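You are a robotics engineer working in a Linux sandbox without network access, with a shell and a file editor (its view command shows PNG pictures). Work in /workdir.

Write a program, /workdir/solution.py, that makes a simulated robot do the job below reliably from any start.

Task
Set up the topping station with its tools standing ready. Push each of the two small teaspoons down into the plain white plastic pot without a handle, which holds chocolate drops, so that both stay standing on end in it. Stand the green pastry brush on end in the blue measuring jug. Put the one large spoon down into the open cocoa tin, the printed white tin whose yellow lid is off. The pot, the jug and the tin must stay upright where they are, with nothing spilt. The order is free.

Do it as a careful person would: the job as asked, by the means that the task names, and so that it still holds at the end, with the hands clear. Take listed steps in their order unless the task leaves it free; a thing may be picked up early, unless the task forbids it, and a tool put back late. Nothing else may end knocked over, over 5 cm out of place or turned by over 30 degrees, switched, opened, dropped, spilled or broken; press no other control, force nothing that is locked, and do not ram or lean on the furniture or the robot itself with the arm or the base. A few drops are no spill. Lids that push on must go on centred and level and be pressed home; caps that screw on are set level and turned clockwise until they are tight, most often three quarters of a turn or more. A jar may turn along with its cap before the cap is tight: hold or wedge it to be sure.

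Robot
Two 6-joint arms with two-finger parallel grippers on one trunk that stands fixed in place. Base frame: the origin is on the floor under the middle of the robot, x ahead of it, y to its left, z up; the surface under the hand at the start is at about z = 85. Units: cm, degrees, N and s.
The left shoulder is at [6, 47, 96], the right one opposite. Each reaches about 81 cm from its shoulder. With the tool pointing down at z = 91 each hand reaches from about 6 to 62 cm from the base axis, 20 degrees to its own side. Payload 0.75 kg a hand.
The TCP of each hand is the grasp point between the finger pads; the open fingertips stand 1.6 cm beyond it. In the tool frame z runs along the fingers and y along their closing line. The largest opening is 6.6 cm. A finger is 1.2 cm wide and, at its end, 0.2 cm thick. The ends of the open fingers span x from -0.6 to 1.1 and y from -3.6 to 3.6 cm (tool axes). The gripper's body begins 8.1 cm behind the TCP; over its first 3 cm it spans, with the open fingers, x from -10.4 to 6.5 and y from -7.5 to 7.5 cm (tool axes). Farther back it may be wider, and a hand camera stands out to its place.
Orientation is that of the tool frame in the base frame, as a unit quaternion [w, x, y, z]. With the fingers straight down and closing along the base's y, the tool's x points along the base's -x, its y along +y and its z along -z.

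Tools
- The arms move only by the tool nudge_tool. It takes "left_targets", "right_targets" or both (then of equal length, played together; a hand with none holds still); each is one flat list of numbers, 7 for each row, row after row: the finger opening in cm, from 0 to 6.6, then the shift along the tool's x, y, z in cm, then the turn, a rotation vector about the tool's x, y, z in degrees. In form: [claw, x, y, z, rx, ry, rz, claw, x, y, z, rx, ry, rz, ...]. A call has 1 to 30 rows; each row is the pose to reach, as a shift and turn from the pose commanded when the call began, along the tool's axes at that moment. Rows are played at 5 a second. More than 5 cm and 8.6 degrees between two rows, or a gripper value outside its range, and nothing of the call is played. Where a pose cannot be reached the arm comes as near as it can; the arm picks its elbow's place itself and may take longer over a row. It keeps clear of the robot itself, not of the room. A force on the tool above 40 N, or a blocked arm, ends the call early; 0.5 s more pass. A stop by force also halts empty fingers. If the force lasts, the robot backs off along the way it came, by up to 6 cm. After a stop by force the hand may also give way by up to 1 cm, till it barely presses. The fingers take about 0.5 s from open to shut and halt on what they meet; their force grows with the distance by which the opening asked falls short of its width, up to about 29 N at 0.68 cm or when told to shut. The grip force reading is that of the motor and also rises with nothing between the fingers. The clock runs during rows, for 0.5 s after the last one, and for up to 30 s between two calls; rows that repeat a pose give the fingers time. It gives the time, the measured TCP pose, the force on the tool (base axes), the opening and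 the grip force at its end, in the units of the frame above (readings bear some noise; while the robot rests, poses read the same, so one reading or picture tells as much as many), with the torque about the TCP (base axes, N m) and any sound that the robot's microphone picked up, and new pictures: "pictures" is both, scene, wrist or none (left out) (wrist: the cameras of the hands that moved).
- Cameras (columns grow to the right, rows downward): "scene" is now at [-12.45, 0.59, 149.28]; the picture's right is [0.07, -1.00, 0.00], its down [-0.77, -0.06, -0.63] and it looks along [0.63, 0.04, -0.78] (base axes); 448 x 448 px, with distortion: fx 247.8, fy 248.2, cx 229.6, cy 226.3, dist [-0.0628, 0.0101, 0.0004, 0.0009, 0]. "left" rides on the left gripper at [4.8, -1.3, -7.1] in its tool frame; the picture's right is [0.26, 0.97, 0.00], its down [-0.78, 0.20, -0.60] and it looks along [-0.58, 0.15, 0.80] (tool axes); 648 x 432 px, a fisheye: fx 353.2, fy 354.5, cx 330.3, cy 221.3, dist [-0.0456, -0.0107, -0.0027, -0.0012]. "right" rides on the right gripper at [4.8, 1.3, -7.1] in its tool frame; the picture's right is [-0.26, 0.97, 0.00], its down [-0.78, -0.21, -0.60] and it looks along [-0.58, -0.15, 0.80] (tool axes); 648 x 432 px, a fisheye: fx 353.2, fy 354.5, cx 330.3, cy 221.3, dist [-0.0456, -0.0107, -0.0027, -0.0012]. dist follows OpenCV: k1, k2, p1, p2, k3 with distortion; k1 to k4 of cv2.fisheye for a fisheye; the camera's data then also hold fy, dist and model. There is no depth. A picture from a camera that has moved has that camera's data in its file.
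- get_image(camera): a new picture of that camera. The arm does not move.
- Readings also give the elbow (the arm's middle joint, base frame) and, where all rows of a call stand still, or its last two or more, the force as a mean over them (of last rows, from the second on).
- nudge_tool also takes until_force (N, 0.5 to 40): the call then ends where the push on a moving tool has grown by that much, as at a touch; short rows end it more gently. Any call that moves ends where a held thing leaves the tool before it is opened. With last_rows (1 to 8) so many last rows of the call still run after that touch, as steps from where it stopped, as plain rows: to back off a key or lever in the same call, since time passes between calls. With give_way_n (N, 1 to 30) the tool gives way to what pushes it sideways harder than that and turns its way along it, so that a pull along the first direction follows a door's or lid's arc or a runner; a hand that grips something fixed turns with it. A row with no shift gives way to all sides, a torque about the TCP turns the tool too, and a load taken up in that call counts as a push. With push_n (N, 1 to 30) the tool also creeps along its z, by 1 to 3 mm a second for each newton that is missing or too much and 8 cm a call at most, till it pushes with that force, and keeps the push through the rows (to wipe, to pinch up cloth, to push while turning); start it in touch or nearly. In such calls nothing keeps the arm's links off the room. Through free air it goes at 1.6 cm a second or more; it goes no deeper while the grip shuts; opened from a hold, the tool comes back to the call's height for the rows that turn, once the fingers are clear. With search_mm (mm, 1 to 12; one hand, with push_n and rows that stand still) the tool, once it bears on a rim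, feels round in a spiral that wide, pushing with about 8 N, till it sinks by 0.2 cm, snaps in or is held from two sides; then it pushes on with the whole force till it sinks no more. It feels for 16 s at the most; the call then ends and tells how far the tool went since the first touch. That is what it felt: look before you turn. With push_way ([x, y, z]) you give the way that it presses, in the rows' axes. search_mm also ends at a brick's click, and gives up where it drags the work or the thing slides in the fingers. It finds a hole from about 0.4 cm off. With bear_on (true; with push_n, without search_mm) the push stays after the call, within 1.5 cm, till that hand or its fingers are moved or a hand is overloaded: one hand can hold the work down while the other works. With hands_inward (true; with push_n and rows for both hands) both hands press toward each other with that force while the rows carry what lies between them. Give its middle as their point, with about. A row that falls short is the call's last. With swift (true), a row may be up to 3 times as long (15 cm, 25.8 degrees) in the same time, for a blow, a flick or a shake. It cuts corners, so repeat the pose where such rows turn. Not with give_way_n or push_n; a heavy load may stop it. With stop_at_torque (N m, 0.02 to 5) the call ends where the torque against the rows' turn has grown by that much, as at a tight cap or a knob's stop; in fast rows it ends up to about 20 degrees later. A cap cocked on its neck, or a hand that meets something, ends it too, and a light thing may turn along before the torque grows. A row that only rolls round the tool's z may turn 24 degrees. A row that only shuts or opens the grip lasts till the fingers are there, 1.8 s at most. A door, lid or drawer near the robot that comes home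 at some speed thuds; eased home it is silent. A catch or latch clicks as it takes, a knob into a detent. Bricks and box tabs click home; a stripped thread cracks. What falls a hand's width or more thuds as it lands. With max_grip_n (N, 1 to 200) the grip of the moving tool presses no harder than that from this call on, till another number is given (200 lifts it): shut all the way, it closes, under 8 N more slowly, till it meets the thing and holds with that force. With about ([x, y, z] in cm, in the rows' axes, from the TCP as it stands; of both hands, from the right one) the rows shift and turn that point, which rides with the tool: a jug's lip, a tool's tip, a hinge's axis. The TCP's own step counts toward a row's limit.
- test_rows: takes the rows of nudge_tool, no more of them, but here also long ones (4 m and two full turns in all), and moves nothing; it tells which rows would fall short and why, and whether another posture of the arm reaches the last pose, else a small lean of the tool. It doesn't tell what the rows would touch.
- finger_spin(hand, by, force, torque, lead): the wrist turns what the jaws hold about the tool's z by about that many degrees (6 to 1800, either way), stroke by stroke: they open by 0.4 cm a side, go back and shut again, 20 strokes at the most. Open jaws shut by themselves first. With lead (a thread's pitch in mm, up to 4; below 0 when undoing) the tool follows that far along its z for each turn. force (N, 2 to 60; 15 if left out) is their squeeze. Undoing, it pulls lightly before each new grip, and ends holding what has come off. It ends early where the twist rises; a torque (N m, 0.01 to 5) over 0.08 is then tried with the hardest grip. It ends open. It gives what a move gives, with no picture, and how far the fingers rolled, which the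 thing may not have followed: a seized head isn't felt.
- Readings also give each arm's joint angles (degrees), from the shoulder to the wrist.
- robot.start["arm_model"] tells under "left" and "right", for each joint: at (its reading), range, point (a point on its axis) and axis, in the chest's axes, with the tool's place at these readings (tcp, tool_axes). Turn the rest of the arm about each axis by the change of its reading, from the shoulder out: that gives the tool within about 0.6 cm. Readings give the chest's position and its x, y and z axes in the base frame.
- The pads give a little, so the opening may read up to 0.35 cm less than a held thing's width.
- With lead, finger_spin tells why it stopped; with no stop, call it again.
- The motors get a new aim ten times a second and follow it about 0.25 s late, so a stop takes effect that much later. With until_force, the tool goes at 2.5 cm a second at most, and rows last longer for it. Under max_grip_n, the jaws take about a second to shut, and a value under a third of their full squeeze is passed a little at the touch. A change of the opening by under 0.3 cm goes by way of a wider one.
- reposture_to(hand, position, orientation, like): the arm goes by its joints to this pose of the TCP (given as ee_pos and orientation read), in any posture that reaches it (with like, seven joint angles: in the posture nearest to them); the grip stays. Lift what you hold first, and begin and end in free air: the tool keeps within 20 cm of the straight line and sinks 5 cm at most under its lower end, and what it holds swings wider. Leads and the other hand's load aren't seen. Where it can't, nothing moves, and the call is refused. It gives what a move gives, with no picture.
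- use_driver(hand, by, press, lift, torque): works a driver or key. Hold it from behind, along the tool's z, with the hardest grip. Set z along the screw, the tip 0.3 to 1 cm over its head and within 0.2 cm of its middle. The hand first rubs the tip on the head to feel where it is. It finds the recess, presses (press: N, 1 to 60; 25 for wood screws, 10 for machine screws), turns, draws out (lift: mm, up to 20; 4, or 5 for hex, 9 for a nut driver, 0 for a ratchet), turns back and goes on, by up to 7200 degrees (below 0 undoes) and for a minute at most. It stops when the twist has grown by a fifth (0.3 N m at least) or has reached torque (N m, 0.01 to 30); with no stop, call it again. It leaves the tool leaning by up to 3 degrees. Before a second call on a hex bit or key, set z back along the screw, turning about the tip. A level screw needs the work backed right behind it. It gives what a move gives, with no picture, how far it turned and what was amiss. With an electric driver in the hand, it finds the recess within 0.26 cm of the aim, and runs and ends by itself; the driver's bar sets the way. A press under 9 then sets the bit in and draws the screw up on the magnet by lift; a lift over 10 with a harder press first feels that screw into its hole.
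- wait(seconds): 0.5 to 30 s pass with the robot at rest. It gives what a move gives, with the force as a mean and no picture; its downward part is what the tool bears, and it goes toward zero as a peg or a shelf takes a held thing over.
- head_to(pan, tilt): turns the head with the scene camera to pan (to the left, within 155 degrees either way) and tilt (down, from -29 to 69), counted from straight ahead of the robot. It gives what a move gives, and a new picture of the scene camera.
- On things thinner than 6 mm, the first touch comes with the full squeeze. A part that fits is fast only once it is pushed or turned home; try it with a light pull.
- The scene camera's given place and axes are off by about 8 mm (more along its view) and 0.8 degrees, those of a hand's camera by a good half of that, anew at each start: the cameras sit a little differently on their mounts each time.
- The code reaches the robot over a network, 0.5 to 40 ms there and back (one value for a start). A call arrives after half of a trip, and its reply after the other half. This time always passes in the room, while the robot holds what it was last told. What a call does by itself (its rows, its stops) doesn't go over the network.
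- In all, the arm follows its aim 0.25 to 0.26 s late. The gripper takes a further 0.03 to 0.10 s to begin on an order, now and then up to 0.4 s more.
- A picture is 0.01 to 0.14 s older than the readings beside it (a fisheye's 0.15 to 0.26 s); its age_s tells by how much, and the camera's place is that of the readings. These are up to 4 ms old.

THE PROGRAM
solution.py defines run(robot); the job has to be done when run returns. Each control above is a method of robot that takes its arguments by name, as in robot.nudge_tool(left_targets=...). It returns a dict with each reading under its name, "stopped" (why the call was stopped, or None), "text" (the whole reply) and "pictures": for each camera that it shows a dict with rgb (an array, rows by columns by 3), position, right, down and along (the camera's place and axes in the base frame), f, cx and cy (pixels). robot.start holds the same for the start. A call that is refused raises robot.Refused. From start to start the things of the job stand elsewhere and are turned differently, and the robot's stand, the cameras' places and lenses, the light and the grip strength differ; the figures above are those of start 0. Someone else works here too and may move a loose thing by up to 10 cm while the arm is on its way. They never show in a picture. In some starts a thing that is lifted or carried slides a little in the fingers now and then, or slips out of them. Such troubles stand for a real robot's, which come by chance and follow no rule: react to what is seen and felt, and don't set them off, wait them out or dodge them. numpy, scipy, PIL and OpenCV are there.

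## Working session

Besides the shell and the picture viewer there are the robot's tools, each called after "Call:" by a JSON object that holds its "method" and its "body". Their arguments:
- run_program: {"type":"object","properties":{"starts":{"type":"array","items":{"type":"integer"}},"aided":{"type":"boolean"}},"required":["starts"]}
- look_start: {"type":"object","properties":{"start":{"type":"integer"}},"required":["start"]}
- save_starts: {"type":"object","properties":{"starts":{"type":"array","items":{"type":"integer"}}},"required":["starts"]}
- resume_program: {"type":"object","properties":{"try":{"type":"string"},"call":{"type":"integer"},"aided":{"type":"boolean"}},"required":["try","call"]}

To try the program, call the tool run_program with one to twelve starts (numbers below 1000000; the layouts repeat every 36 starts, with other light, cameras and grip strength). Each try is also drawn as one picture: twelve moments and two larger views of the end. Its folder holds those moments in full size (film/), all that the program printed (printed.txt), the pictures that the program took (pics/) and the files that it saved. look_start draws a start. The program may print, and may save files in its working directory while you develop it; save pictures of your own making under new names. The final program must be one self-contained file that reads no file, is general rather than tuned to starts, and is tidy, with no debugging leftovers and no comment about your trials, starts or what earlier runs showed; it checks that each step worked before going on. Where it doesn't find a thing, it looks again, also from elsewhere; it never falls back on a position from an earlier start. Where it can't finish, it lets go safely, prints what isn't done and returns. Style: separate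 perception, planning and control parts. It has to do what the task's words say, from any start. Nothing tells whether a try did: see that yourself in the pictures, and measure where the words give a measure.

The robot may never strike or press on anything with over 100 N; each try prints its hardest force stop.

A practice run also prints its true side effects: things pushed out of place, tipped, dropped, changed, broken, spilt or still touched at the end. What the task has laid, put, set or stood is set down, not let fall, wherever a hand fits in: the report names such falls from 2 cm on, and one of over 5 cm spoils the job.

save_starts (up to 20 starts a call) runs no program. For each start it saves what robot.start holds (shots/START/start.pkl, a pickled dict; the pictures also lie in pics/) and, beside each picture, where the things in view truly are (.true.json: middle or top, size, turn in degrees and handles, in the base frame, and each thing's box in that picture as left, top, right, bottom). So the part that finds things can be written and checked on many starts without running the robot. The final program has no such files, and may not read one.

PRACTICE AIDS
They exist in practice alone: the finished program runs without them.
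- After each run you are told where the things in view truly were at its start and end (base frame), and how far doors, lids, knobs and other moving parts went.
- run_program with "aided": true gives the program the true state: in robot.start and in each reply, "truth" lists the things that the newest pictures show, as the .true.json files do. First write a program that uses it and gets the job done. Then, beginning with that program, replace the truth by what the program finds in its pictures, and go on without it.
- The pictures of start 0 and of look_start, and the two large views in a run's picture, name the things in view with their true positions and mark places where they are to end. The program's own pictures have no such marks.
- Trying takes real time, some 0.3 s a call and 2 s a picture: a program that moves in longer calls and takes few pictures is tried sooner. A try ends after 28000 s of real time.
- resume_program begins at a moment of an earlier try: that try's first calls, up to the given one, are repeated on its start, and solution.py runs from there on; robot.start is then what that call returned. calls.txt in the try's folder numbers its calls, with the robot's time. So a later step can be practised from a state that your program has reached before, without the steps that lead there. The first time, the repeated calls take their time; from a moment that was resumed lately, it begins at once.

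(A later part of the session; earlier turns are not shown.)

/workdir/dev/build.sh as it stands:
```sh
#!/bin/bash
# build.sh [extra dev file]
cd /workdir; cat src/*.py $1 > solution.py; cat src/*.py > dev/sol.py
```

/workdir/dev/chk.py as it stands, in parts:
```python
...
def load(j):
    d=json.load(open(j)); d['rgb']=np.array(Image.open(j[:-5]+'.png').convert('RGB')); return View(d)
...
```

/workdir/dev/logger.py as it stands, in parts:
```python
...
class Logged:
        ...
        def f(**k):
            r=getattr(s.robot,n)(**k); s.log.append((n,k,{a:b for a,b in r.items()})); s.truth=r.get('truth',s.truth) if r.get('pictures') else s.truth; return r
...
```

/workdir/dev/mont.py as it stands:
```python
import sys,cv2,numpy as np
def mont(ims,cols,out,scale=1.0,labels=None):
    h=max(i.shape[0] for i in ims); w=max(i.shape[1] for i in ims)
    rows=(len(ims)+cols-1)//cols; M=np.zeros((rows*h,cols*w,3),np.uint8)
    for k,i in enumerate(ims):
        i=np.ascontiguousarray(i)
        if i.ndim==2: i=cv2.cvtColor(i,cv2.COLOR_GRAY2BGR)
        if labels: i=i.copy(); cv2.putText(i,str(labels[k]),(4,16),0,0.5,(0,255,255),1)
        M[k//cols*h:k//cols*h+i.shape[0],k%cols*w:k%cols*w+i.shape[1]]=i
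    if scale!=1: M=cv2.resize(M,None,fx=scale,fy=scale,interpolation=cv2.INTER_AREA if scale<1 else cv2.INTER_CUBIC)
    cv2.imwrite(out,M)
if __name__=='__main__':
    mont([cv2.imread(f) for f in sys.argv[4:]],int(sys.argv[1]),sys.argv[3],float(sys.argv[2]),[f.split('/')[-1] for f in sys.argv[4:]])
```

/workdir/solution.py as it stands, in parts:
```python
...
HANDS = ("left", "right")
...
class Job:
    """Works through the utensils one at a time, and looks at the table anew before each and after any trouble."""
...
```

View /workdir/runs/027_start3595/film.png

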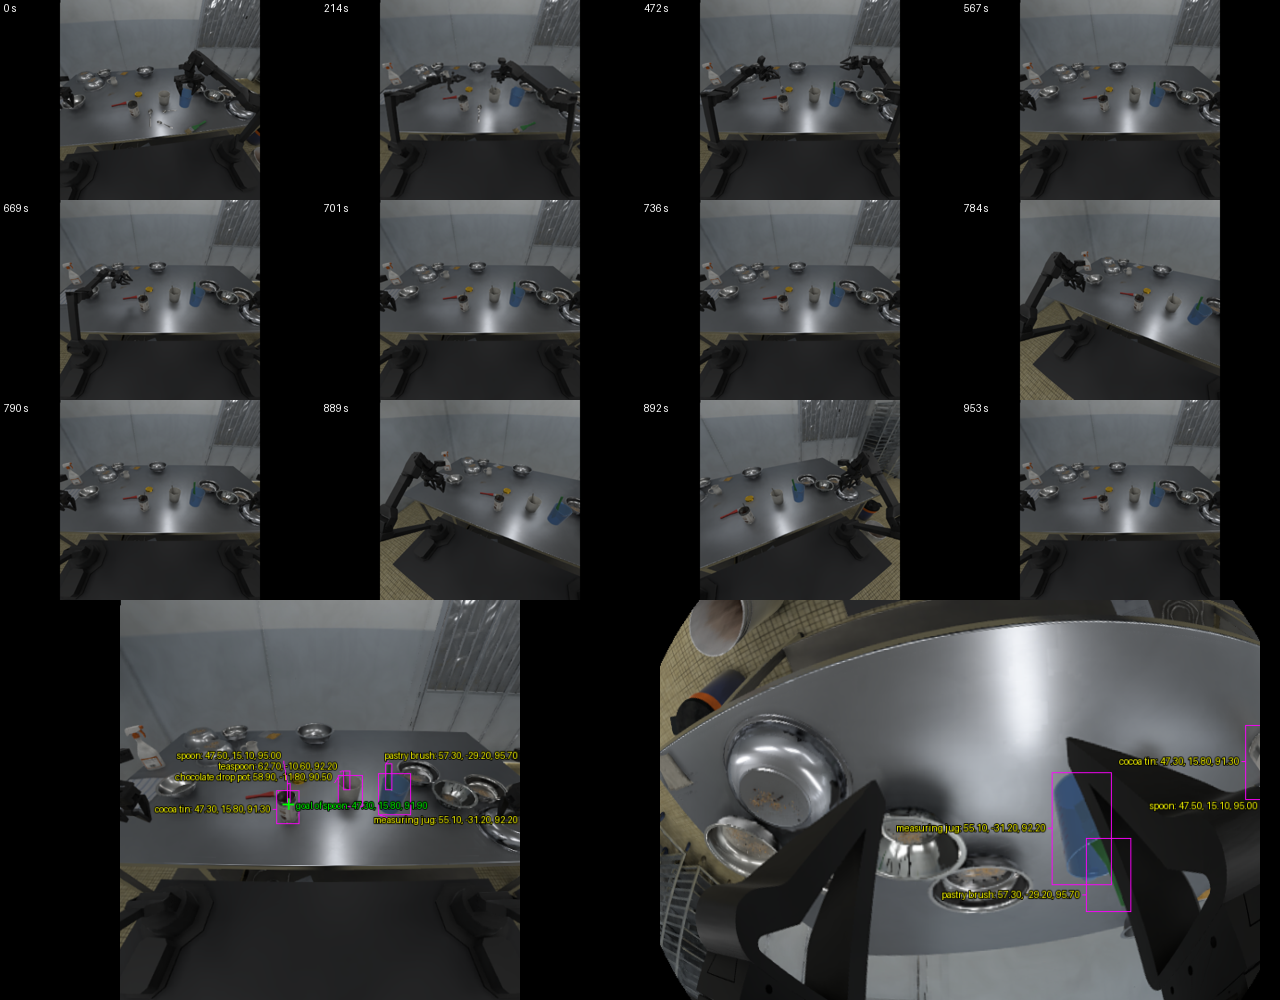

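```bash
cd /workdir/dev; cat t_log.py; python3 t_log.py 027_start3595 right 118 190 2>&1 | cut -c1-200; ls ../runs/027_start3595/pics | grep png | tr '\n' ' '; cat t_pic.py
```

```text
from tools import *
# t_log.py run hand from to
L=pickle.load(open(f'/workdir/runs/{sys.argv[1]}/log.pkl','rb'))['log']; h=sys.argv[2]
for i in range(int(sys.argv[3]),int(sys.argv[4])+1):
    n,k,r=L[i]
    if n=='nudge_tool': print(i,len(list(k.values())[0])//7,'claw',list(k.values())[0][0],r[h+'_ee_pos'],r[h+'_opening'],r[h+'_grasp_force'],r[h+'_force'],(r['stopped'] or '')[:50],r.get('sound',''))
118 2 claw 3.4 [36.57, -13.29, 86.43] 3.41 0.5 [0.8, -0.5, 14.5]  
119 2 claw 3.4 [36.59, -13.28, 86.43] 3.43 0.9 [-1.4, -2.3, 17.9]  
120 1 claw 3.4 [36.59, -13.3, 86.42] 3.43 1.5 [-3.6, -3.3, 6.8]  
122 2 claw 0.0 [36.5, -13.2, 86.36] 0.7 20.6 [-3.8, -0.9, 6.3]  
123 4 claw 0.0 [36.5, -13.25, 88.02] 0.7 20.9 [-0.9, 0.0, -10.5]  
124 8 claw 0.0 [36.35, -13.33, 96.91] 0.7 20.7 [-0.4, 1.6, -9.6]  
125 28 claw 6.6 [36.48, -13.28, 97.27] 0.7 19.9 [2.9, 3.1, -6.7]  
127 30 claw 0.0 [52.33, -12.39, 111.17] 0.16 17.9 [-18.2, -16.9, -12.8]  
128 3 claw 0.0 [53.88, -13.16, 111.55] 0.16 17.7 [-20.2, -15.9, -11.8]  
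131 9 claw 0.0 [56.17, -13.84, 113.73] 0.16 17.9 [-23.1, -17.7, -17.3]  
134 28 claw 6.6 [56.2, -13.87, 113.74] 0.16 17.9 [-13.8, -9.8, -8.4]  
135 3 claw 0.0 [56.28, -13.84, 114.64] 0.16 17.9 [-16.3, -12.3, -10.4]  
136 30 claw 0.0 [30.5, -18.55, 112.99] 0.13 17.0 [10.0, 18.0, 6.6]  
137 12 claw 0.0 [37.08, -20.22, 99.73] 0.13 17.2 [1.0, 3.7, 6.2]  
138 5 claw 0.0 [37.29, -20.16, 96.16] 0.13 16.3 [0.8, 2.3, 5.7]  
139 2 claw 0.0 [37.28, -20.17, 95.51] 0.13 17.2 [0.9, 2.7, 6.3]  
140 2 claw 0.0 [37.36, -20.22, 94.99] 0.13 17.1 [1.8, 3.9, 6.5]  
141 2 claw 0.0 [37.33, -20.23, 94.34] 0.13 16.8 [2.6, 3.3, 6.8]  
142 2 claw 0.0 [37.37, -20.19, 93.82] 0.13 16.9 [1.9, 3.4, 6.4]  
143 2 claw 0.0 [37.37, -20.21, 93.26] 0.13 16.8 [1.7, 3.0, 5.8]  
144 2 claw 0.0 [37.36, -20.25, 92.71] 0.13 17.0 [-0.2, 0.9, 5.9]  
145 2 claw 0.0 [37.38, -20.29, 92.12] 0.13 17.0 [1.5, 3.8, 6.1]  
146 2 claw 0.0 [37.34, -20.29, 91.55] 0.13 16.7 [1.5, 3.8, 6.1]  
147 2 claw 0.0 [37.4, -20.24, 90.95] 0.13 17.1 [1.5, 3.9, 6.0]  
148 2 claw 0.0 [37.36, -20.27, 90.32] 0.13 17.0 [1.6, 2.9, 6.3]  
149 2 claw 0.0 [37.34, -20.32, 89.73] 0.13 16.8 [2.7, 2.9, 5.7]  
150 2 claw 0.0 [37.33, -20.34, 89.21] 0.13 16.8 [1.6, 3.7, 6.3]  
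151 2 claw 0.0 [37.35, -20.3, 88.57] 0.13 16.7 [2.0, 2.7, 6.0]  
152 2 claw 0.0 [37.34, -20.31, 87.99] 0.13 16.8 [1.0, 2.2, 4.9]  
153 2 claw 0.0 [37.34, -20.32, 87.44] 0.13 16.6 [2.5, 3.2, 5.8]  
154 2 claw 0.0 [37.41, -20.31, 87.38] 0.13 17.2 [2.8, 4.8, 13.2]  
155 2 claw 0.0 [37.4, -20.29, 87.01] 0.16 17.4 [2.0, 3.6, 16.0]  
156 2 claw 0.0 [37.41, -20.27, 86.69] 0.16 17.7 [1.1, 2.5, 16.8]  
157 1 claw 0.0 [37.4, -20.26, 86.68] 0.16 17.4 [-0.9, -3.6, 8.6]  
158 2 claw 1.46 [37.23, -20.28, 86.65] 1.46 0.1 [-3.5, -4.0, 9.3]  
159 11 claw 1.46 [37.3, -20.31, 97.44] 1.46 0.1 [0.5, -0.4, -9.2]  
160 6 claw 1.46 [37.21, -20.37, 104.07] 1.46 0.1 [0.3, -0.5, -8.2]  
161 17 claw 1.46 [18.22, -46.77, 116.92] 1.46 0.0 [5.0, 1.3, 10.4]  
162 2 claw 6.6 [18.13, -46.78, 116.87] 6.58 0.2 [5.1, -1.8, 11.3]  
164 18 claw 6.6 [36.76, -16.97, 100.91] 6.58 0.1 [-8.0, -11.8, -2.6]  
166 8 claw 6.6 [35.26, -16.34, 92.26] 6.58 0.1 [-7.8, -15.7, -1.6]  
168 5 claw 6.6 [36.23, -18.85, 89.24] 6.58 0.0 [9.8, 17.0, -2.9]  
169 2 claw 3.4 [36.23, -18.98, 89.18] 3.38 0.1 [7.4, 13.5, -4.3]  
171 4 claw 3.4 [37.22, -21.12, 88.42] 3.38 0.1 [10.1, 16.1, -4.1]  
172 3 claw 3.4 [37.27, -21.24, 88.33] 3.38 0.0 [1.6, 3.9, 5.4]  
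173 2 claw 3.4 [37.27, -21.25, 87.99] 3.38 0.1 [0.6, 3.0, 4.5]  
174 2 claw 3.4 [37.3, -21.21, 87.61] 3.38 0.0 [0.6, 3.1, 5.5]  
175 2 claw 3.4 [37.26, -21.21, 87.29] 3.38 0.0 [1.9, 2.2, 5.3]  
176 2 claw 3.4 [37.28, -21.19, 87.06] 3.38 0.0 [0.5, 2.1, 6.6]  
177 2 claw 3.4 [37.31, -21.17, 87.05] 3.3 0.0 [-1.0, 5.0, 11.3]  
178 2 claw 3.4 [37.31, -21.16, 87.03] 3.28 0.1 [-2.7, 1.3, 14.4]  
179 1 claw 3.4 [37.31, -21.16, 87.03] 3.3 0.1 [-1.1, 2.7, 9.3]  
181 2 claw 0.0 [37.46, -21.12, 87.0] 0.7 22.6 [1.4, 5.1, 7.6]  
182 4 claw 0.0 [37.55, -21.06, 88.9] 0.7 15.6 [-1.4, -1.7, -8.7]  
183 8 claw 0.0 [37.41, -21.23, 97.84] 0.13 17.4 [0.7, 0.1, -8.9]  
184 18 claw 6.6 [37.46, -21.17, 98.09] 0.13 17.0 [2.1, 2.8, -6.4]  
186 30 claw 0.0 [50.36, -14.15, 117.56] 0.0 22.6 [1.1, -0.9, 0.3] stopped in row 30 (right hand): the held thing lef 
187 18 claw 6.6 [50.36, -14.15, 117.55] 0.0 22.8 [0.7, -0.1, 0.3] stopped in row 1 (right hand): the held thing left 
188 18 claw 6.6 [50.35, -14.14, 117.54] 0.0 22.8 [-0.4, -1.2, 0.9]  
189 2 claw 1.3 [50.34, -14.13, 117.54] 1.3 0.0 [-0.7, -0.3, -2.1]  
190 19 claw 1.3 [18.46, -47.27, 116.84] 1.3 0.1 [6.9, 2.6, 7.8]  
000_left.png 000_right.png 000_scene.png 001_scene.png 005_scene.png 008_right.png 010_right.png 015_right.png 027_right.png 054_scene.png 057_right.png 060_right.png 065_right.png 076_right.png 083_left.png 087_left.png 088_scene.png 090_left.png 091_scene.png 118_left.png 125_scene.png 127_right.png 130_right.png 133_right.png 145_right.png 151_left.png 155_left.png 156_scene.png 158_left.png 159_scene.png 192_scene.png 194_right.png 196_right.png 200_right.png 210_right.png 216_left.png 224_scene.png 226_right.png 228_right.png 231_right.png 241_right.png 246_left.png 251_left.png 252_scene.png 254_left.png 255_scene.png 284_left.png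 289_scene.png 291_left.png 293_left.png 296_left.png 307_left.png 312_right.png 316_right.png 317_scene.png 344_right.png 348_scene.png 349_scene.png 350_scene.png 351_scene.png 352_scene.png 353_scene.png 354_scene.png 356_left.png 359_right.png 360_scene.png 363_right.png 365_right.png 367_scene.png 368_scene.png 369_scene.png 370_scene.png 371_scene.png 372_scene.png 373_scene.png 375_left.png 378_right.png 381_left.png 382_scene.png 385_left.png 387_left.png 389_scene.png 390_scene.png 391_scene.png 392_scene.png 393_scene.png 394_scene.png 395_scene.png 397_left.png 400_right.png 403_left.png 407_right.png 410_left.png 411_scene.png 414_right.png 416_right.png 419_scene.png 420_scene.png 421_scene.png 422_scene.png 423_scene.png 424_scene.png 425_scene.png 427_left.png 428_scene.png 431_right.png 433_right.png 436_scene.png 437_scene.png 438_scene.png 439_scene.png 440_scene.png 441_scene.png 442_scene.png 444_left.png 447_right.png 450_left.png 451_scene.png 454_right.png 456_right.png 458_scene.png 459_scene.png 460_scene.png 461_scene.png 462_scene.png 463_scene.png 464_scene.png 466_left.png 469_right.png 472_left.png 475_right.png 479_left.png 482_right.png 485_left.png 488_right.png 489_scene.png 491_scene.png 492_scene.png 493_scene.png 494_scene.png 495_scene.png 496_scene.png 497_scene.png 499_left.png 502_right.png 505_left.png 508_right.png 509_scene.png 512_right.png 514_right.png # t_pic.py RUN x,y,z half calls... -> upright crops of the pictures of these calls
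from tools import *
L=pickle.load(open(f'/workdir/runs/{sys.argv[1]}/log.pkl','rb'))['log']; c=np.array(list(map(float,sys.argv[2].split(',')))); half=float(sys.argv[3]); ims=[]
for i in map(int,sys.argv[4:]):
    for cam,p in (L[i][2].get('pictures') or {}).items():
        v=View(p); z=unit(c-v.pose.p); r=unit(np.cross(z,UP)); d=np.cross(z,r); t=np.linspace(-half,half,420)
        uv=v.project(c+t[None,60:-60,None]*r+t[:,None,None]*d).astype(np.float32)
        im=cv2.remap(v.rgb[...,::-1],uv[...,0],uv[...,1],cv2.INTER_CUBIC).astype(float)
        im=np.ascontiguousarray((255*np.clip(im/np.percentile(im,99.5),0,1)**0.85).astype(np.uint8)); cv2.putText(im,f'{i} {cam}',(3,14),0,0.45,(0,255,255),1); ims.append(im)
cv2.imwrite('/workdir/dev/m.png',np.hstack(ims))
```

```bash
cd /workdir/dev; rm -f m.png; cat > t_m1.py <<'EOF'
from tools import *
L=pickle.load(open(f'/workdir/runs/027_start3595/log.pkl','rb'))['log']
ims=[]
for i in (121,129,132,180,185,192,213,219,317,320,367,370):
    for cam,p in (L[i][2].get('pictures') or {}).items():
        im=p['rgb'][...,::-1]
        if cam=='scene': im=cv2.resize(im[130:290,110:350],(648,432),interpolation=cv2.INTER_CUBIC)
        im=np.ascontiguousarray((255*np.clip(im/np.percentile(im,99.5),0,1)**0.8).astype(np.uint8)); cv2.putText(im,f'{i} {cam}',(3,20),0,0.7,(0,255,255),2); ims.append(im)
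while len(ims)%3: ims.append(ims[0]*0)
cv2.imwrite('m.png',np.vstack([np.hstack(ims[i:i+3]) for i in range(0,len(ims),3)]))
EOF
python3 t_m1.py; ls ../runs/027_start3595/; ls ../runs/027_start3595/film
```

```text
calls.txt
film
film.png
log.pkl
pics
printed.txt
solution.py
trace.txt
00_0s.png
01_214s.png
02_472s.png
03_567s.png
04_669s.png
05_701s.png
06_736s.png
07_784s.png
08_790s.png
09_889s.png
10_892s.png
11_953s.png
```

View /workdir/dev/m.png

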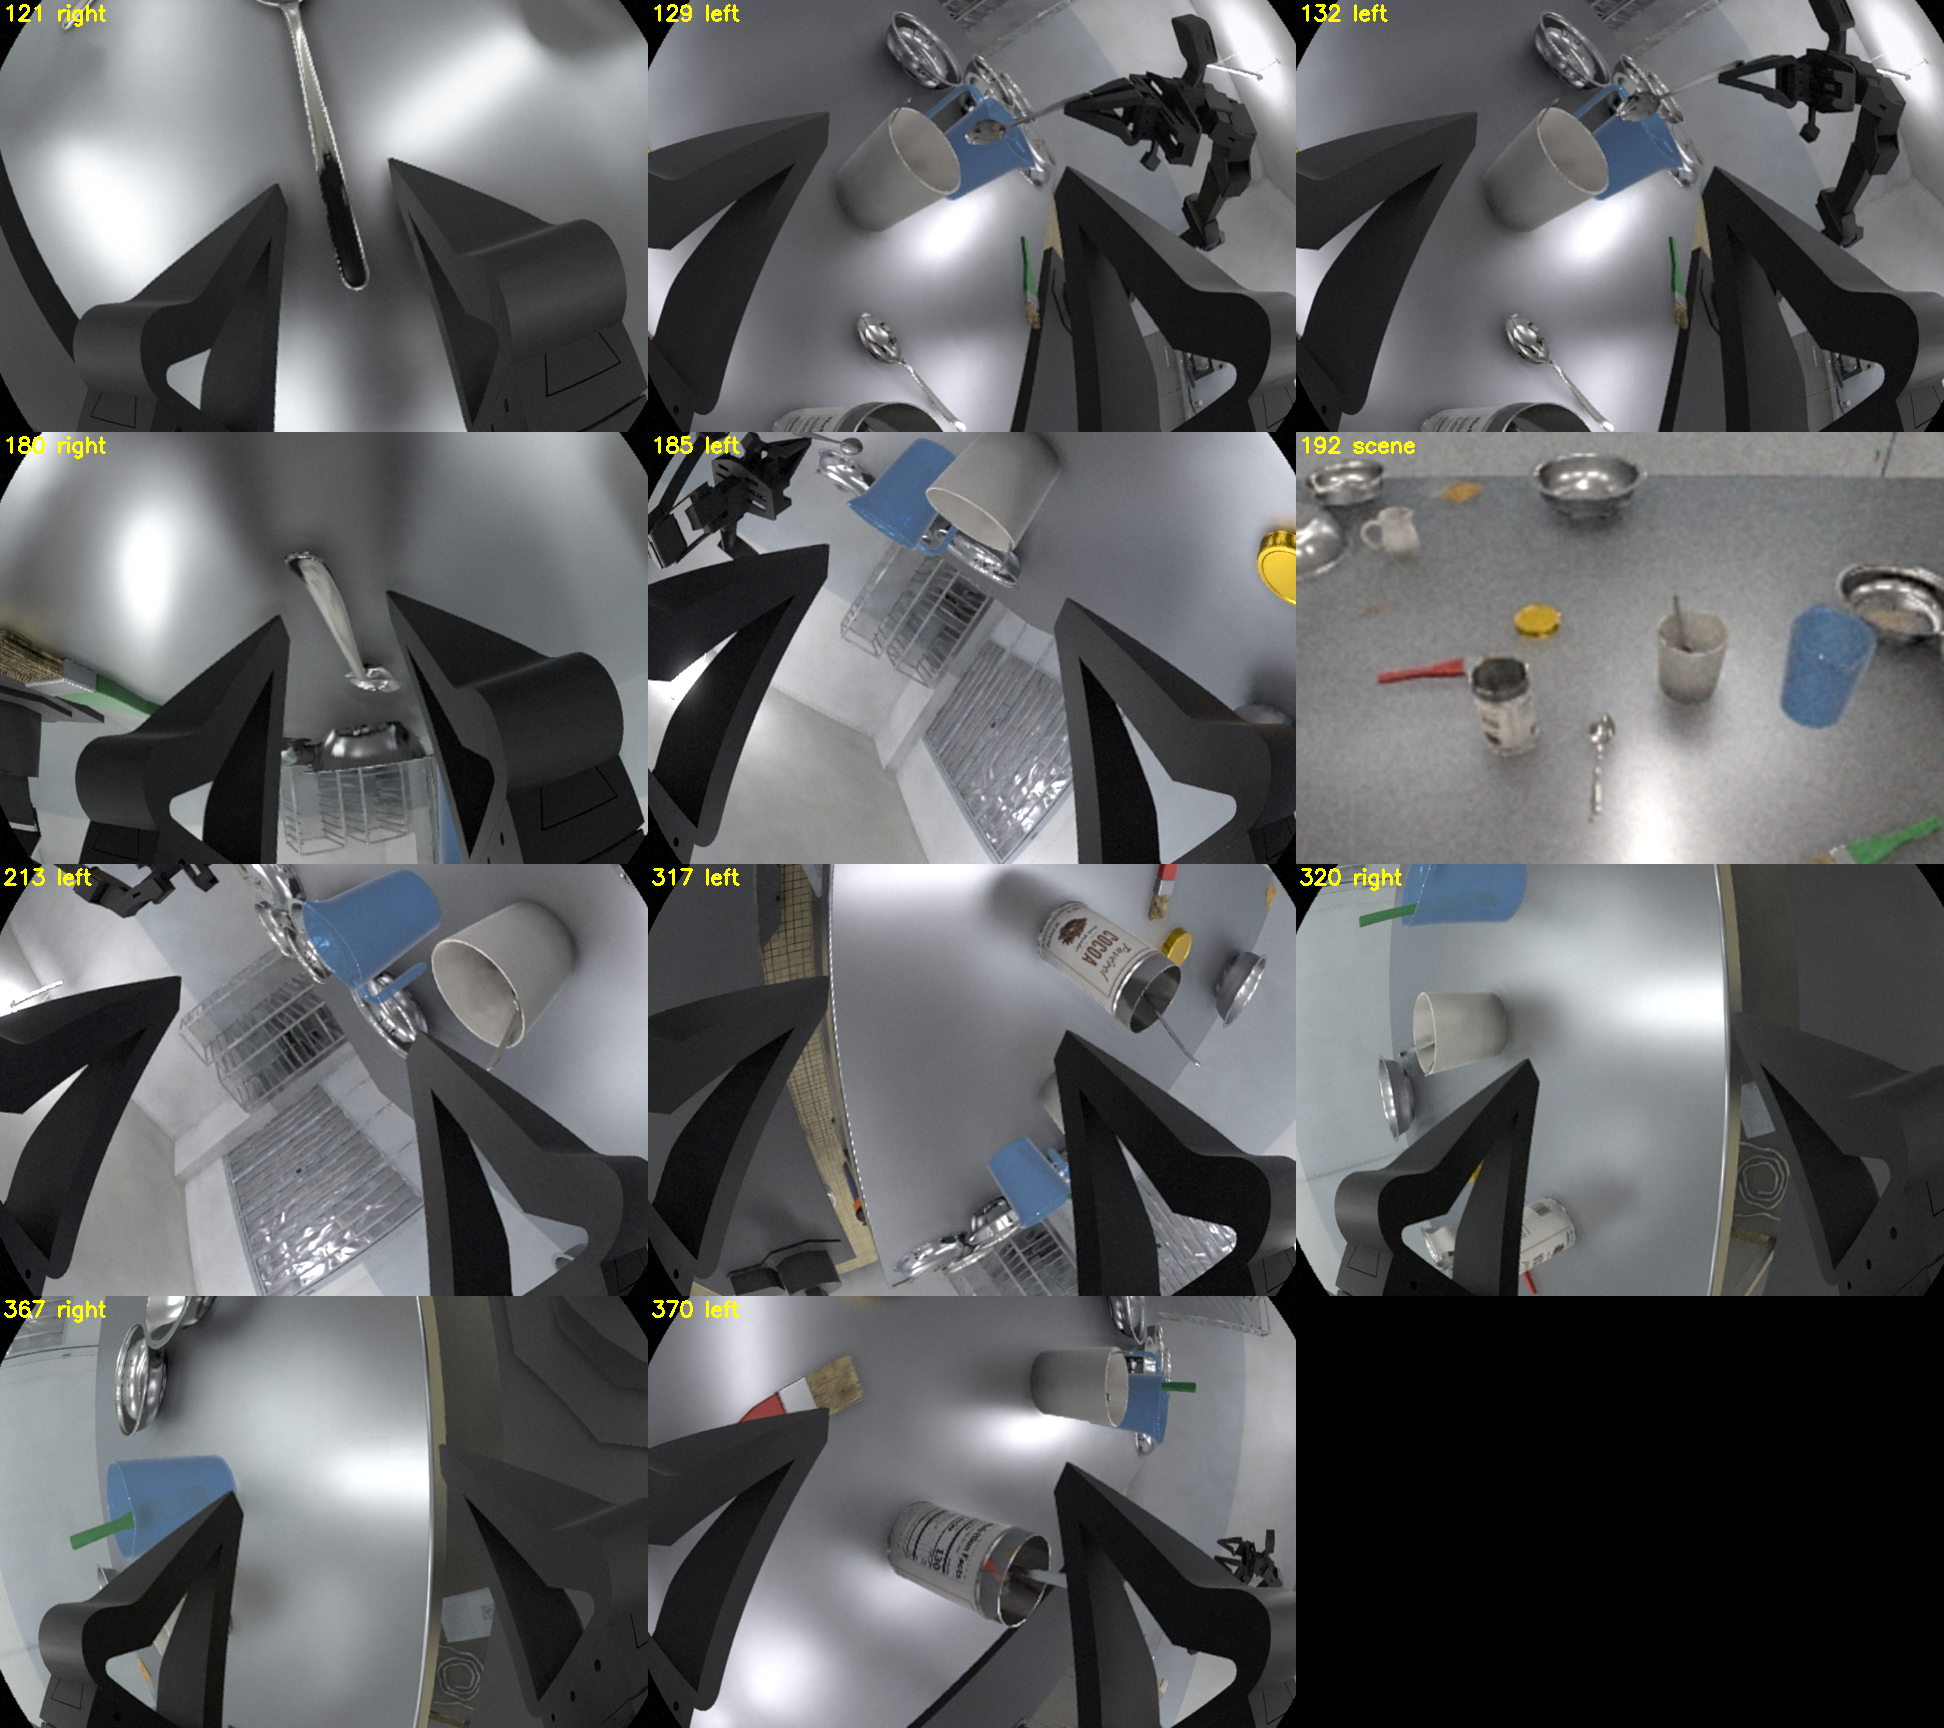

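```bash
cd /workdir/dev; rm -f m.png; python3 t_pic.py 027_start3595 58.8,-11.8,95 8 185 213 219 320 370 275; python3 - <<'EOF'
import pickle
L=pickle.load(open('/workdir/runs/027_start3595/log.pkl','rb'))['log']
for i in (186,187,188): print(L[i][2]['text'][:700]); print()
EOF
```

```text
clock: 315.1
left_ee_pos: [52.11, 14.12, 105.5]
left_orientation: [0.291, 0.439, 0.752, -0.398]
left_force: [-4.2, 1.3, -2.3]
left_torque: [-0.09, -0.19, 0.26]
left_opening: 6.6
left_grasp_force: 0.0
left_joint angles: [19.7, 23.8, 0.0, 76.3, 60.3, 63.0, -62.1]
left_elbow: [22.49, 41.1, 121.0]
right_ee_pos: [50.36, -14.15, 117.56]
right_orientation: [0.355, -0.516, 0.757, -0.184]
right_force: [1.1, -0.9, 0.3]
right_torque: [0.08, 0.0, 0.09]
right_opening: 0.0
right_grasp_force: 22.6
right_joint angles: [46.2, 16.4, 0.0, 58.1, -29.9, 68.6, -20.8]
right_elbow: [15.79, -36.8, 123.11]
right joints allow a turn about the tool's z of: [190.0, -150.0]
chest position: [0.01, -0.0, 96.0]
chest axes: 

clock: 315.8
left_ee_pos: [52.08, 14.11, 105.51]
left_orientation: [0.291, 0.44, 0.751, -0.398]
left_force: [-1.5, -0.4, -0.5]
left_torque: [0.12, -0.21, 0.23]
left_opening: 6.6
left_grasp_force: 0.1
left_joint angles: [19.7, 23.8, 0.0, 76.3, 60.3, 63.1, -62.2]
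left_elbow: [22.49, 41.1, 121.0]
right_ee_pos: [50.36, -14.15, 117.55]
right_orientation: [0.355, -0.516, 0.757, -0.184]
right_force: [0.7, -0.1, 0.3]
right_torque: [0.12, -0.01, 0.05]
right_opening: 0.0
right_grasp_force: 22.8
right_joint angles: [46.2, 16.4, 0.0, 58.1, -29.9, 68.6, -20.8]
right_elbow: [15.79, -36.8, 123.11]
left joints allow a turn about the tool's z of: [110.0, -230.0]
chest position: [0.01, -0.0, 96.0]
chest axes:

clock: 319.9
left_ee_pos: [17.97, 46.96, 117.1]
left_orientation: [0.102, -0.004, 0.995, -0.007]
left_force: [5.0, -3.4, 8.1]
left_torque: [-0.08, -0.29, -0.06]
left_opening: 6.6
left_grasp_force: 0.2
left_joint angles: [-1.9, -46.4, 0.0, 105.0, 1.3, 109.9, -1.0]
left_elbow: [-11.6, 46.39, 121.01]
right_ee_pos: [50.35, -14.14, 117.54]
right_orientation: [0.355, -0.516, 0.757, -0.184]
right_force: [-0.4, -1.2, 0.9]
right_torque: [0.04, 0.04, 0.05]
right_opening: 0.0
right_grasp_force: 22.8
right_joint angles: [46.2, 16.4, 0.0, 58.1, -30.0, 68.6, -20.8]
right_elbow: [15.79, -36.8, 123.11]
left joints allow a turn about the tool's z of: [170.0, -170.0]
chest position: [0.01, -0.0, 96.0]
chest a
```

View /workdir/dev/m.png

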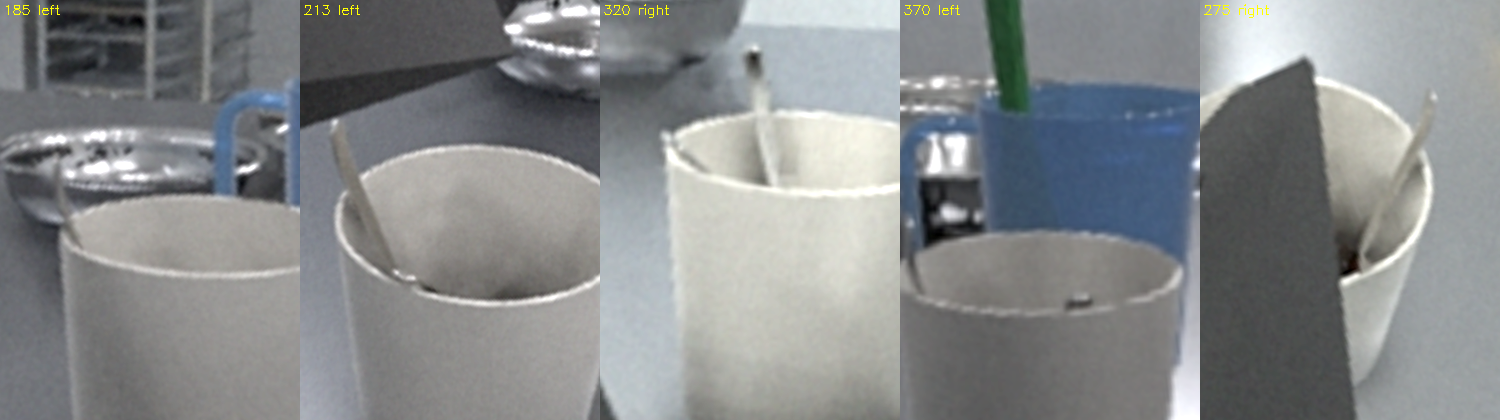

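```bash
cd /workdir/dev; cat > t_roll.py <<'EOF'
import pickle,glob,numpy as np,sys
from multiprocessing import Pool
def one(f):
    try: D=pickle.load(open(f,'rb'))
    except Exception as e: return []
    L=D['log'] if isinstance(D,dict) else D; out=[]
    for h in ('left','right'):
        cur=None
        for i,(n,k,r) in enumerate(L):
            if n!='nudge_tool': continue
            t=k.get(h+'_targets')
            if t is not None and t[0]==0 and 'max_grip_n' in k:
                cur=dict(run=f.split('/')[-2],i=i,h=h,g=k['max_grip_n'],o=[],f=r[h+'_grasp_force'],ev='',z=r[h+'_ee_pos'][2],tz=None); out.append(cur)
                w,x,y,z=r[h+'_orientation']; cur['tilt']=np.degrees(np.arccos(-(1-2*(x*x+y*y)))); cur['roll']=np.degrees(np.arcsin(2*(y*z+w*x)))
            if cur is None: continue
            if t is not None and t[0]>0: cur['end']=round(r[h+'_ee_pos'][2]); cur=None; continue
            cur['o'].append(r[h+'_opening'])
            if r['stopped'] and 'left the tool' in r['stopped'] and not cur['ev']: cur['ev']=f'LEFT@{len(cur["o"])} z{r[h+"_ee_pos"][2]:.0f}'
    return out
if __name__=='__main__':
    F=sorted(f for f in glob.glob('/workdir/runs/0*/log.pkl') if int(f.split('/')[-2][:3])>=10)
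    with Pool(2) as p: X=[x for o in p.map(one,F) for x in o]
    pickle.dump(X,open('roll.pkl','wb'))
    import collections
    print(collections.Counter((x['g'],min(x['o'])<0.4,bool(x['ev'])) for x in X))
    for x in X:
        o=x['o']
        if min(o)<0.4 or x['ev']:
            ch=[(j,v) for j,v in enumerate(o) if j==0 or abs(v-o[j-1])>0.07]
            print(x['run'],x['i'],x['h'][0],'g',x['g'],'f',x['f'],'tilt %.0f roll %.0f'%(x['tilt'],x['roll']),ch[:6],len(o),x['ev'],'end',x.get('end'))
EOF
OMP_NUM_THREADS=1 timeout 300 python3 t_roll.py
```

```text
Counter({(18, False, False): 151, (30, False, False): 66, (25, False, False): 57, (18, True, True): 16, (18, True, False): 16, (25, True, False): 12, (25, True, True): 7, (30, True, True): 5, (30, True, False): 2})
013_start38 129 r g 18 f 22.1 tilt 24 roll 0 [(0, 0.58), (2, 0.0)] 3 LEFT@3 z97 end 97
013_start41 120 l g 25 f 23.2 tilt 23 roll -0 [(0, 0.9), (1, 0.16)] 33  end 87
013_start41 377 l g 25 f 22.2 tilt 32 roll -0 [(0, 0.96), (2, 0.0)] 3 LEFT@3 z98 end 98
013_start41 60 r g 30 f 32.7 tilt 5 roll 0 [(0, 2.3), (2, 0.0)] 3 LEFT@3 z97 end 97
013_start41 85 r g 30 f 32.7 tilt 6 roll -0 [(0, 2.16), (2, 0.0)] 3 LEFT@3 z98 end 98
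013_start51 79 l g 25 f 22.3 tilt 14 roll -0 [(0, 0.92), (6, 0.16)] 39  end 99
013_start58 170 r g 18 f 19.8 tilt 12 roll -0 [(0, 0.61), (2, 0.0)] 3 LEFT@3 z98 end 98
013_start58 336 r g 18 f 20.2 tilt 28 roll -0 [(0, 0.65), (4, 0.8), (6, 0.72), (25, 0.0)] 26 LEFT@26 z89 end 89
013_start64 121 l g 25 f 22.8 tilt 14 roll 0 [(0, 0.94), (2, 0.0)] 3 LEFT@3 z96 end 96
013_start64 145 l g 25 f 28.2 tilt 36 roll -0 [(0, 0.63), (11, 0.15)] 15  end 87
013_start64 183 l g 25 f 21.5 tilt 14 roll -0 [(0, 0.96), (1, 0.16)] 27  end 99
017_start103 266 r g 18 f 24.4 tilt 36 roll -1 [(0, 0.69), (12, 0.13)] 40  end 87
017_start74 298 r g 18 f 16.9 tilt 20 roll 0 [(0, 0.16)] 34  end 98
018_start50 26 r g 30 f 24.1 tilt 3 roll 0 [(0, 4.62), (1, 0.0)] 2  end 88
019_start105 84 l g 25 f 24.7 tilt 14 roll 0 [(0, 0.98), (2, 0.0)] 3 LEFT@3 z97 end 97
019_start105 110 l g 25 f 23.7 tilt 23 roll 0 [(0, 1.01), (1, 0.0)] 2 LEFT@2 z88 end 88
019_start105 134 r g 18 f 17.3 tilt nan roll 0 [(0, 0.59), (2, 0.0)] 3 LEFT@3 z97 end 97
019_start105 160 r g 18 f 21.5 tilt 28 roll 0 [(0, 0.73), (25, 0.14)] 28  end 97
019_start105 274 r g 25 f 21.8 tilt 23 roll -0 [(0, 0.94), (1, 0.17)] 31  end 87
019_start73 162 r g 18 f 22.0 tilt 37 roll 0 [(0, 0.73), (30, 0.21), (31, 0.13)] 32  end 98
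019_start78 173 r g 18 f 24.3 tilt 28 roll 1 [(0, 0.72), (27, 0.0)] 29 LEFT@28 z98 end 97
019_start82 140 r g 18 f 18.2 tilt 13 roll 0 [(0, 0.65), (2, 0.0)] 3  end 97
019_start88 80 l g 25 f 22.3 tilt 14 roll 1 [(0, 0.98), (2, 0.0)] 3 LEFT@3 z97 end 97
019_start90 141 l g 18 f 21.8 tilt 28 roll 0 [(0, 0.75), (2, 0.06)] 26 LEFT@3 z97 end 87
019_start90 189 l g 18 f 24.9 tilt 29 roll 0 [(0, 0.69), (6, 0.15)] 37  end 97
019_start90 301 l g 18 f 27.5 tilt 29 roll 0 [(0, 0.72), (6, 0.15)] 40  end 98
020_start25 95 l g 25 f 8.1 tilt 14 roll 0 [(0, 0.0)] 1  end 86
020_start25 120 l g 25 f 25.0 tilt 24 roll 0 [(0, 0.99), (1, 0.13)] 31  end 100
020_start26 144 r g 18 f 17.5 tilt 28 roll -1 [(0, 0.73), (23, 0.0)] 24 LEFT@24 z98 end 98
020_start26 195 r g 18 f 17.9 tilt 28 roll -0 [(0, 0.7), (21, 0.16)] 28  end 97
020_start29 21 r g 30 f 23.6 tilt 5 roll -1 [(0, 2.21), (2, 0.0)] 3 LEFT@3 z96 end 96
020_start29 192 r g 18 f 17.2 tilt 28 roll -0 [(0, 0.73), (2, 0.03)] 3 LEFT@3 z96 end 96
020_start29 257 r g 18 f 18.2 tilt 28 roll 0 [(0, 0.73), (20, 0.17)] 31  end 97
021_start106 25 l g 18 f 17.6 tilt 21 roll -1 [(0, 0.72), (2, 0.0)] 3 LEFT@3 z97 end 97
021_start106 96 l g 18 f 21.3 tilt 20 roll -0 [(0, 0.72), (4, 0.12)] 26  end 97
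021_start106 639 l g 18 f 25.1 tilt 37 roll -0 [(0, 0.75), (2, 0.0)] 3 LEFT@3 z98 end 98
021_start106 234 r g 30 f 32.8 tilt 4 roll -0 [(0, 2.25), (4, 0.0)] 6 LEFT@5 z117 end 117
021_start19 70 r g 18 f 17.4 tilt 37 roll 1 [(0, 0.75), (25, 0.42), (26, 0.0)] 27 LEFT@27 z97 end 97
021_start19 159 r g 18 f 17.4 tilt 36 roll 1 [(0, 0.16)] 28  end 98
021_start19 277 r g 25 f 22.9 tilt 32 roll -0 [(0, 0.97), (2, 0.0)] 3 LEFT@3 z98 end 98
021_start19 307 r g 25 f 23.0 tilt 33 roll 0 [(0, 0.86), (2, 0.0)] 3 LEFT@3 z99 end 99
021_start19 330 r g 25 f 22.8 tilt 23 roll -0 [(0, 0.93), (1, 0.16)] 29  end 101
021_start28 300 l g 25 f 32.8 tilt nan roll -1 [(0, 0.41)] 14  end 87
021_start29 150 r g 30 f 24.1 tilt 4 roll 0 [(0, 2.21), (1, 2.34), (2, 0.0)] 3 LEFT@3 z91 end 91
022_start106 82 l g 18 f 21.2 tilt 11 roll 1 [(0, 0.75), (2, 0.09)] 25 LEFT@3 z96 end 87
022_start106 170 l g 18 f 21.2 tilt 28 roll 1 [(0, 0.72), (22, 0.09)] 49 LEFT@23 z97 end 86
022_start111 22 r g 18 f 16.9 tilt 12 roll -0 [(0, 0.57), (2, 0.0)] 3 LEFT@3 z97 end 97
022_start111 150 r g 18 f 19.1 tilt 21 roll -0 [(0, 0.15)] 29  end 98
023_start11 250 l g 25 f 23.8 tilt 24 roll 0 [(0, 0.92), (1, 0.18)] 33  end 100
023_start136 324 l g 25 f 24.8 tilt 15 roll -0 [(0, 0.9), (23, 0.17)] 27  end 99
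023_start7 137 r g 30 f 23.0 tilt 3 roll 0 [(0, 2.26), (1, 0.0)] 2  end 89
024_start49077 88 l g 18 f 21.5 tilt 20 roll 0 [(0, 0.69), (4, 0.17)] 31  end 87
024_start49077 321 r g 18 f 19.5 tilt 28 roll -0 [(0, 0.73), (1, 0.0)] 2 LEFT@2 z88 end 88
024_start49077 358 r g 18 f 26.5 tilt 36 roll 1 [(0, 0.69), (9, 0.17)] 30  end 88
024_start49077 466 r g 18 f 18.2 tilt 28 roll -0 [(0, 0.73), (6, 0.13)] 34  end 97
024_start78549 267 r g 25 f 19.9 tilt 14 roll -0 [(0, 0.94), (19, 0.2)] 29  end 100
027_start3595 122 r g 18 f 20.6 tilt 28 roll -0 [(0, 0.7), (4, 0.16)] 31  end 87
027_start3595 181 r g 18 f 22.6 tilt 37 roll 1 [(0, 0.7), (2, 0.13), (4, 0.0)] 7 LEFT@5 z118 end 118
/workdir/dev/t_roll.py:14: RuntimeWarning: invalid value encountered in arccos
  w,x,y,z=r[h+'_orientation']; cur['tilt']=np.degrees(np.arccos(-(1-2*(x*x+y*y)))); cur['roll']=np.degrees(np.arcsin(2*(y*z+w*x)))
/workdir/dev/t_roll.py:14: RuntimeWarning: invalid value encountered in arccos
  w,x,y,z=r[h+'_orientation']; cur['tilt']=np.degrees(np.arccos(-(1-2*(x*x+y*y)))); cur['roll']=np.degrees(np.arcsin(2*(y*z+w*x)))
```

```bash
cd /workdir/dev; grep -l arm_model *.py | head; cat > mk_resume.py <<'EOF'
import pickle
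st=pickle.load(open('/workdir/runs/027_start3595/log.pkl','rb'))['log'][0][2]
open('/workdir/dev/resume.py','w').write(open('/workdir/dev/logger.py').read()+f'''
_run2=run
Job.ROUNDS=3
def run(robot):
    st=dict(robot.start); st.setdefault('arm_model',{st['arm_model']!r})
    st['pictures']={{h:robot.get_image(camera=h)['pictures'][h] for h in HANDS}}
    class P:
        start=st; Refused=robot.Refused
        def __getattr__(s,n): return getattr(robot,n)
    _run2(P())
''')
EOF
python3 mk_resume.py; cd ..; dev/build.sh dev/resume.py; python3 -c "import ast;ast.parse(open('solution.py').read())"; python3 - <<'EOF'
import json,glob
for n in ('015_right','021_scene','022_scene'): print(n, list(json.load(open(f'/workdir/runs/026_start3595/pics/{n}.json')).items())[:2])
EOF
sed -n 12,22p runs/026_start3595/calls.txt
```

```text
sol.py
sol_new.py
sol_old.py
solution_013.py
solution_019_clean.py
solution_026_clean.py
t7.py
t_bare.py
t_block.py
t_order.py
015_right [('position', [42.31, -19.54, 95.34]), ('right', [-0.8872, 0.2881, -0.3603])]
021_scene [('position', [-11.74, -0.01, 150.32]), ('right', [-0.0016, -1.0, 0.0])]
022_scene [('position', [-11.74, -0.01, 150.32]), ('right', [-0.0016, -1.0, 0.0])]
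12 29.8 s get_image
13 33.1 s nudge_tool
14 37.4 s nudge_tool
15 38.5 s nudge_tool
16 38.5 s get_image
17 45.2 s get_image
18 56.0 s nudge_tool
19 56.0 s get_image
20 59.5 s nudge_tool
21 59.5 s get_image
22 61.7 s nudge_tool
```

Call:
{"method": "resume_program", "body": {"try": "026_start3595", "call": 16}}

```text
start 3595: the program ran to its end; ended at 188 s after 79 calls; force stops 0; side effects: none; picture: runs/028_start3595/film.png
truly, at the start (base frame, cm): teaspoon middle [46.5, -15.1, 85.7], turned 93.0 degrees; chocolate drop pot middle [58.8, -11.8, 90.5], turned 0.0 degrees; teaspoon middle [32.4, -8.7, 85.7], turned 57.0 degrees; pastry brush middle [27.3, -33.1, 85.5], turned 112.0 degrees; measuring jug middle [55.1, -31.2, 92.2], turned -4.0 degrees; spoon middle [41.3, 2.5, 85.9], turned -4.0 degrees; cocoa tin middle [47.3, 15.8, 91.3], turned -123.0 degrees
truly, at the end (base frame, cm): teaspoon middle [52.1, -13.0, 85.7], turned 88.0 degrees; chocolate drop pot middle [58.8, -11.8, 90.5], turned 0.0 degrees; teaspoon middle [32.4, -8.7, 85.7], turned 57.0 degrees; pastry brush middle [57.2, -29.0, 95.7], turned -140.0 degrees; measuring jug middle [55.1, -31.2, 92.2], turned -4.0 degrees; spoon middle [41.3, 2.5, 85.9], turned -4.0 degrees; cocoa tin middle [47.3, 15.8, 91.3], turned -123.0 degrees
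teaspoon: it is not where it seemed to be
teaspoon: it is not where it seemed to be
Not done: a teaspoon is not in the pot.
Not done: a teaspoon is not in the pot.
Not done: a spoon is not in the tin.
```

```bash
cd /workdir; cut -c1-220 runs/028_start3595/trace.txt | head -40; cd dev; rm -f m.png; cat > t_m2.py <<'EOF'
from tools import *
L=pickle.load(open(f'/workdir/runs/{sys.argv[1]}/log.pkl','rb'))['log']
ims=[]
for i in (list(map(int,sys.argv[2:])) or range(1,30)):
    for cam,p in (L[i][2].get('pictures') or {}).items():
        im=p['rgb'][...,::-1]
        if cam=='scene': im=cv2.resize(im[130:290,110:350],(648,432),interpolation=cv2.INTER_CUBIC)
        im=np.ascontiguousarray((255*np.clip(im/np.percentile(im,99.5),0,1)**0.8).astype(np.uint8)); cv2.putText(im,f'{i} {cam}',(3,20),0,0.7,(0,255,255),2); ims.append(im)
ims=ims[:9]
while len(ims)%3: ims.append(ims[0]*0)
cv2.imwrite('m.png',np.vstack([np.hstack(ims[i:i+3]) for i in range(0,len(ims),3)]))
EOF
python3 t_m2.py 028_start3595
```

```text
[2]  vessels jug0.41[ 53.3 -30.5] tin0.46[46.3 16.2] pot0.53[ 57.1 -11. ] shift [0. 0.]
[2]  scene t0.61(32,-8,59) b0.46(27,-33,113) s0.40(41,3,-5) t0.33(51,-12,91)
[2]  plan teaspoon right side 1 tilt 0 roll -42 hold 8.3 cost 10.1 
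[5]    wrist s0.61(43,4,-6)
[7]    wrist s0.35(43,3,-8) t0.16(72,-16,-175)
[7] TROUBLE ('it is not where it seemed to be',)
[10]  vessels jug0.42[ 53.1 -30.4] tin0.44[46.3 16.2] pot0.49[ 57.3 -11.1] shift [0. 0.]
[10]  scene t0.59(32,-8,59) b0.45(27,-32,113) t0.35(51,-12,90) s0.35(40,3,-4)
[10]  plan teaspoon right side 1 tilt 0 roll -42 hold 8.3 cost 10.3 
[13]    wrist s0.54(43,4,-6)
[15]    wrist s0.38(43,3,-6)
[15] TROUBLE ('it is not where it seemed to be',)
[18]  vessels jug0.41[ 53.1 -30.4] tin0.48[46.3 16.2] pot0.50[ 57.3 -11. ] shift [0. 0.]
[18]  scene t0.59(32,-8,59) b0.48(27,-33,113) s0.36(40,3,-5) t0.36(51,-12,90)
[18]  plan brush right side -1 tilt 14 roll 0 hold 3.4 cost 0.1 
[20]    wrist b0.54(28,-33,107)
[20]  plan brush right side -1 tilt 14 roll 0 hold 3.4 cost 0.1 
[22]    handle 0.67 [ 0.3 -0.3] 0 z85.0
[25]    handle 0.61 [0.1 0. ] 0 z85.0
[34]    handle 0.48 [0.  0.1] 0 z85.1 frozen
[37]   taken 2.18 hold 3.5
[37]    stand face -1.0 at 44
[39]    align 0.60
[39]    show d[0. 0. 0.] r[0. 0. 0.] gap 7.8
[44]    side 0.57 off [0.9 0.2 0.3] rot [ 0.7 -0.9]
[44]    dist 0.64 off [ 0.1 -0.2 -0. ] rot [0. 0.]
[44]    stand face -1.0 at 44
[44]    belief2 [ 2.7  1.4 29.7] tilt 83
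[47]    side 0.61 off [-0.3 -0.1  0.2] rot [ 0.2 -0.3]
[47]    dist 0.58 off [-0.1  0.2  0. ] rot [0.3 0.1]
[47]    stand face -1.0 at 44
[47]    belief2 [ 1.4  1.6 30. ] tilt 83
[71]    lowered [-0.1  0.3  0.3] open 2.16 error [0.6 0.2 0.5]
[74]    standing 0.62 lean 11 placed [ 2.7  3.1 11.1] true (None, None)
```

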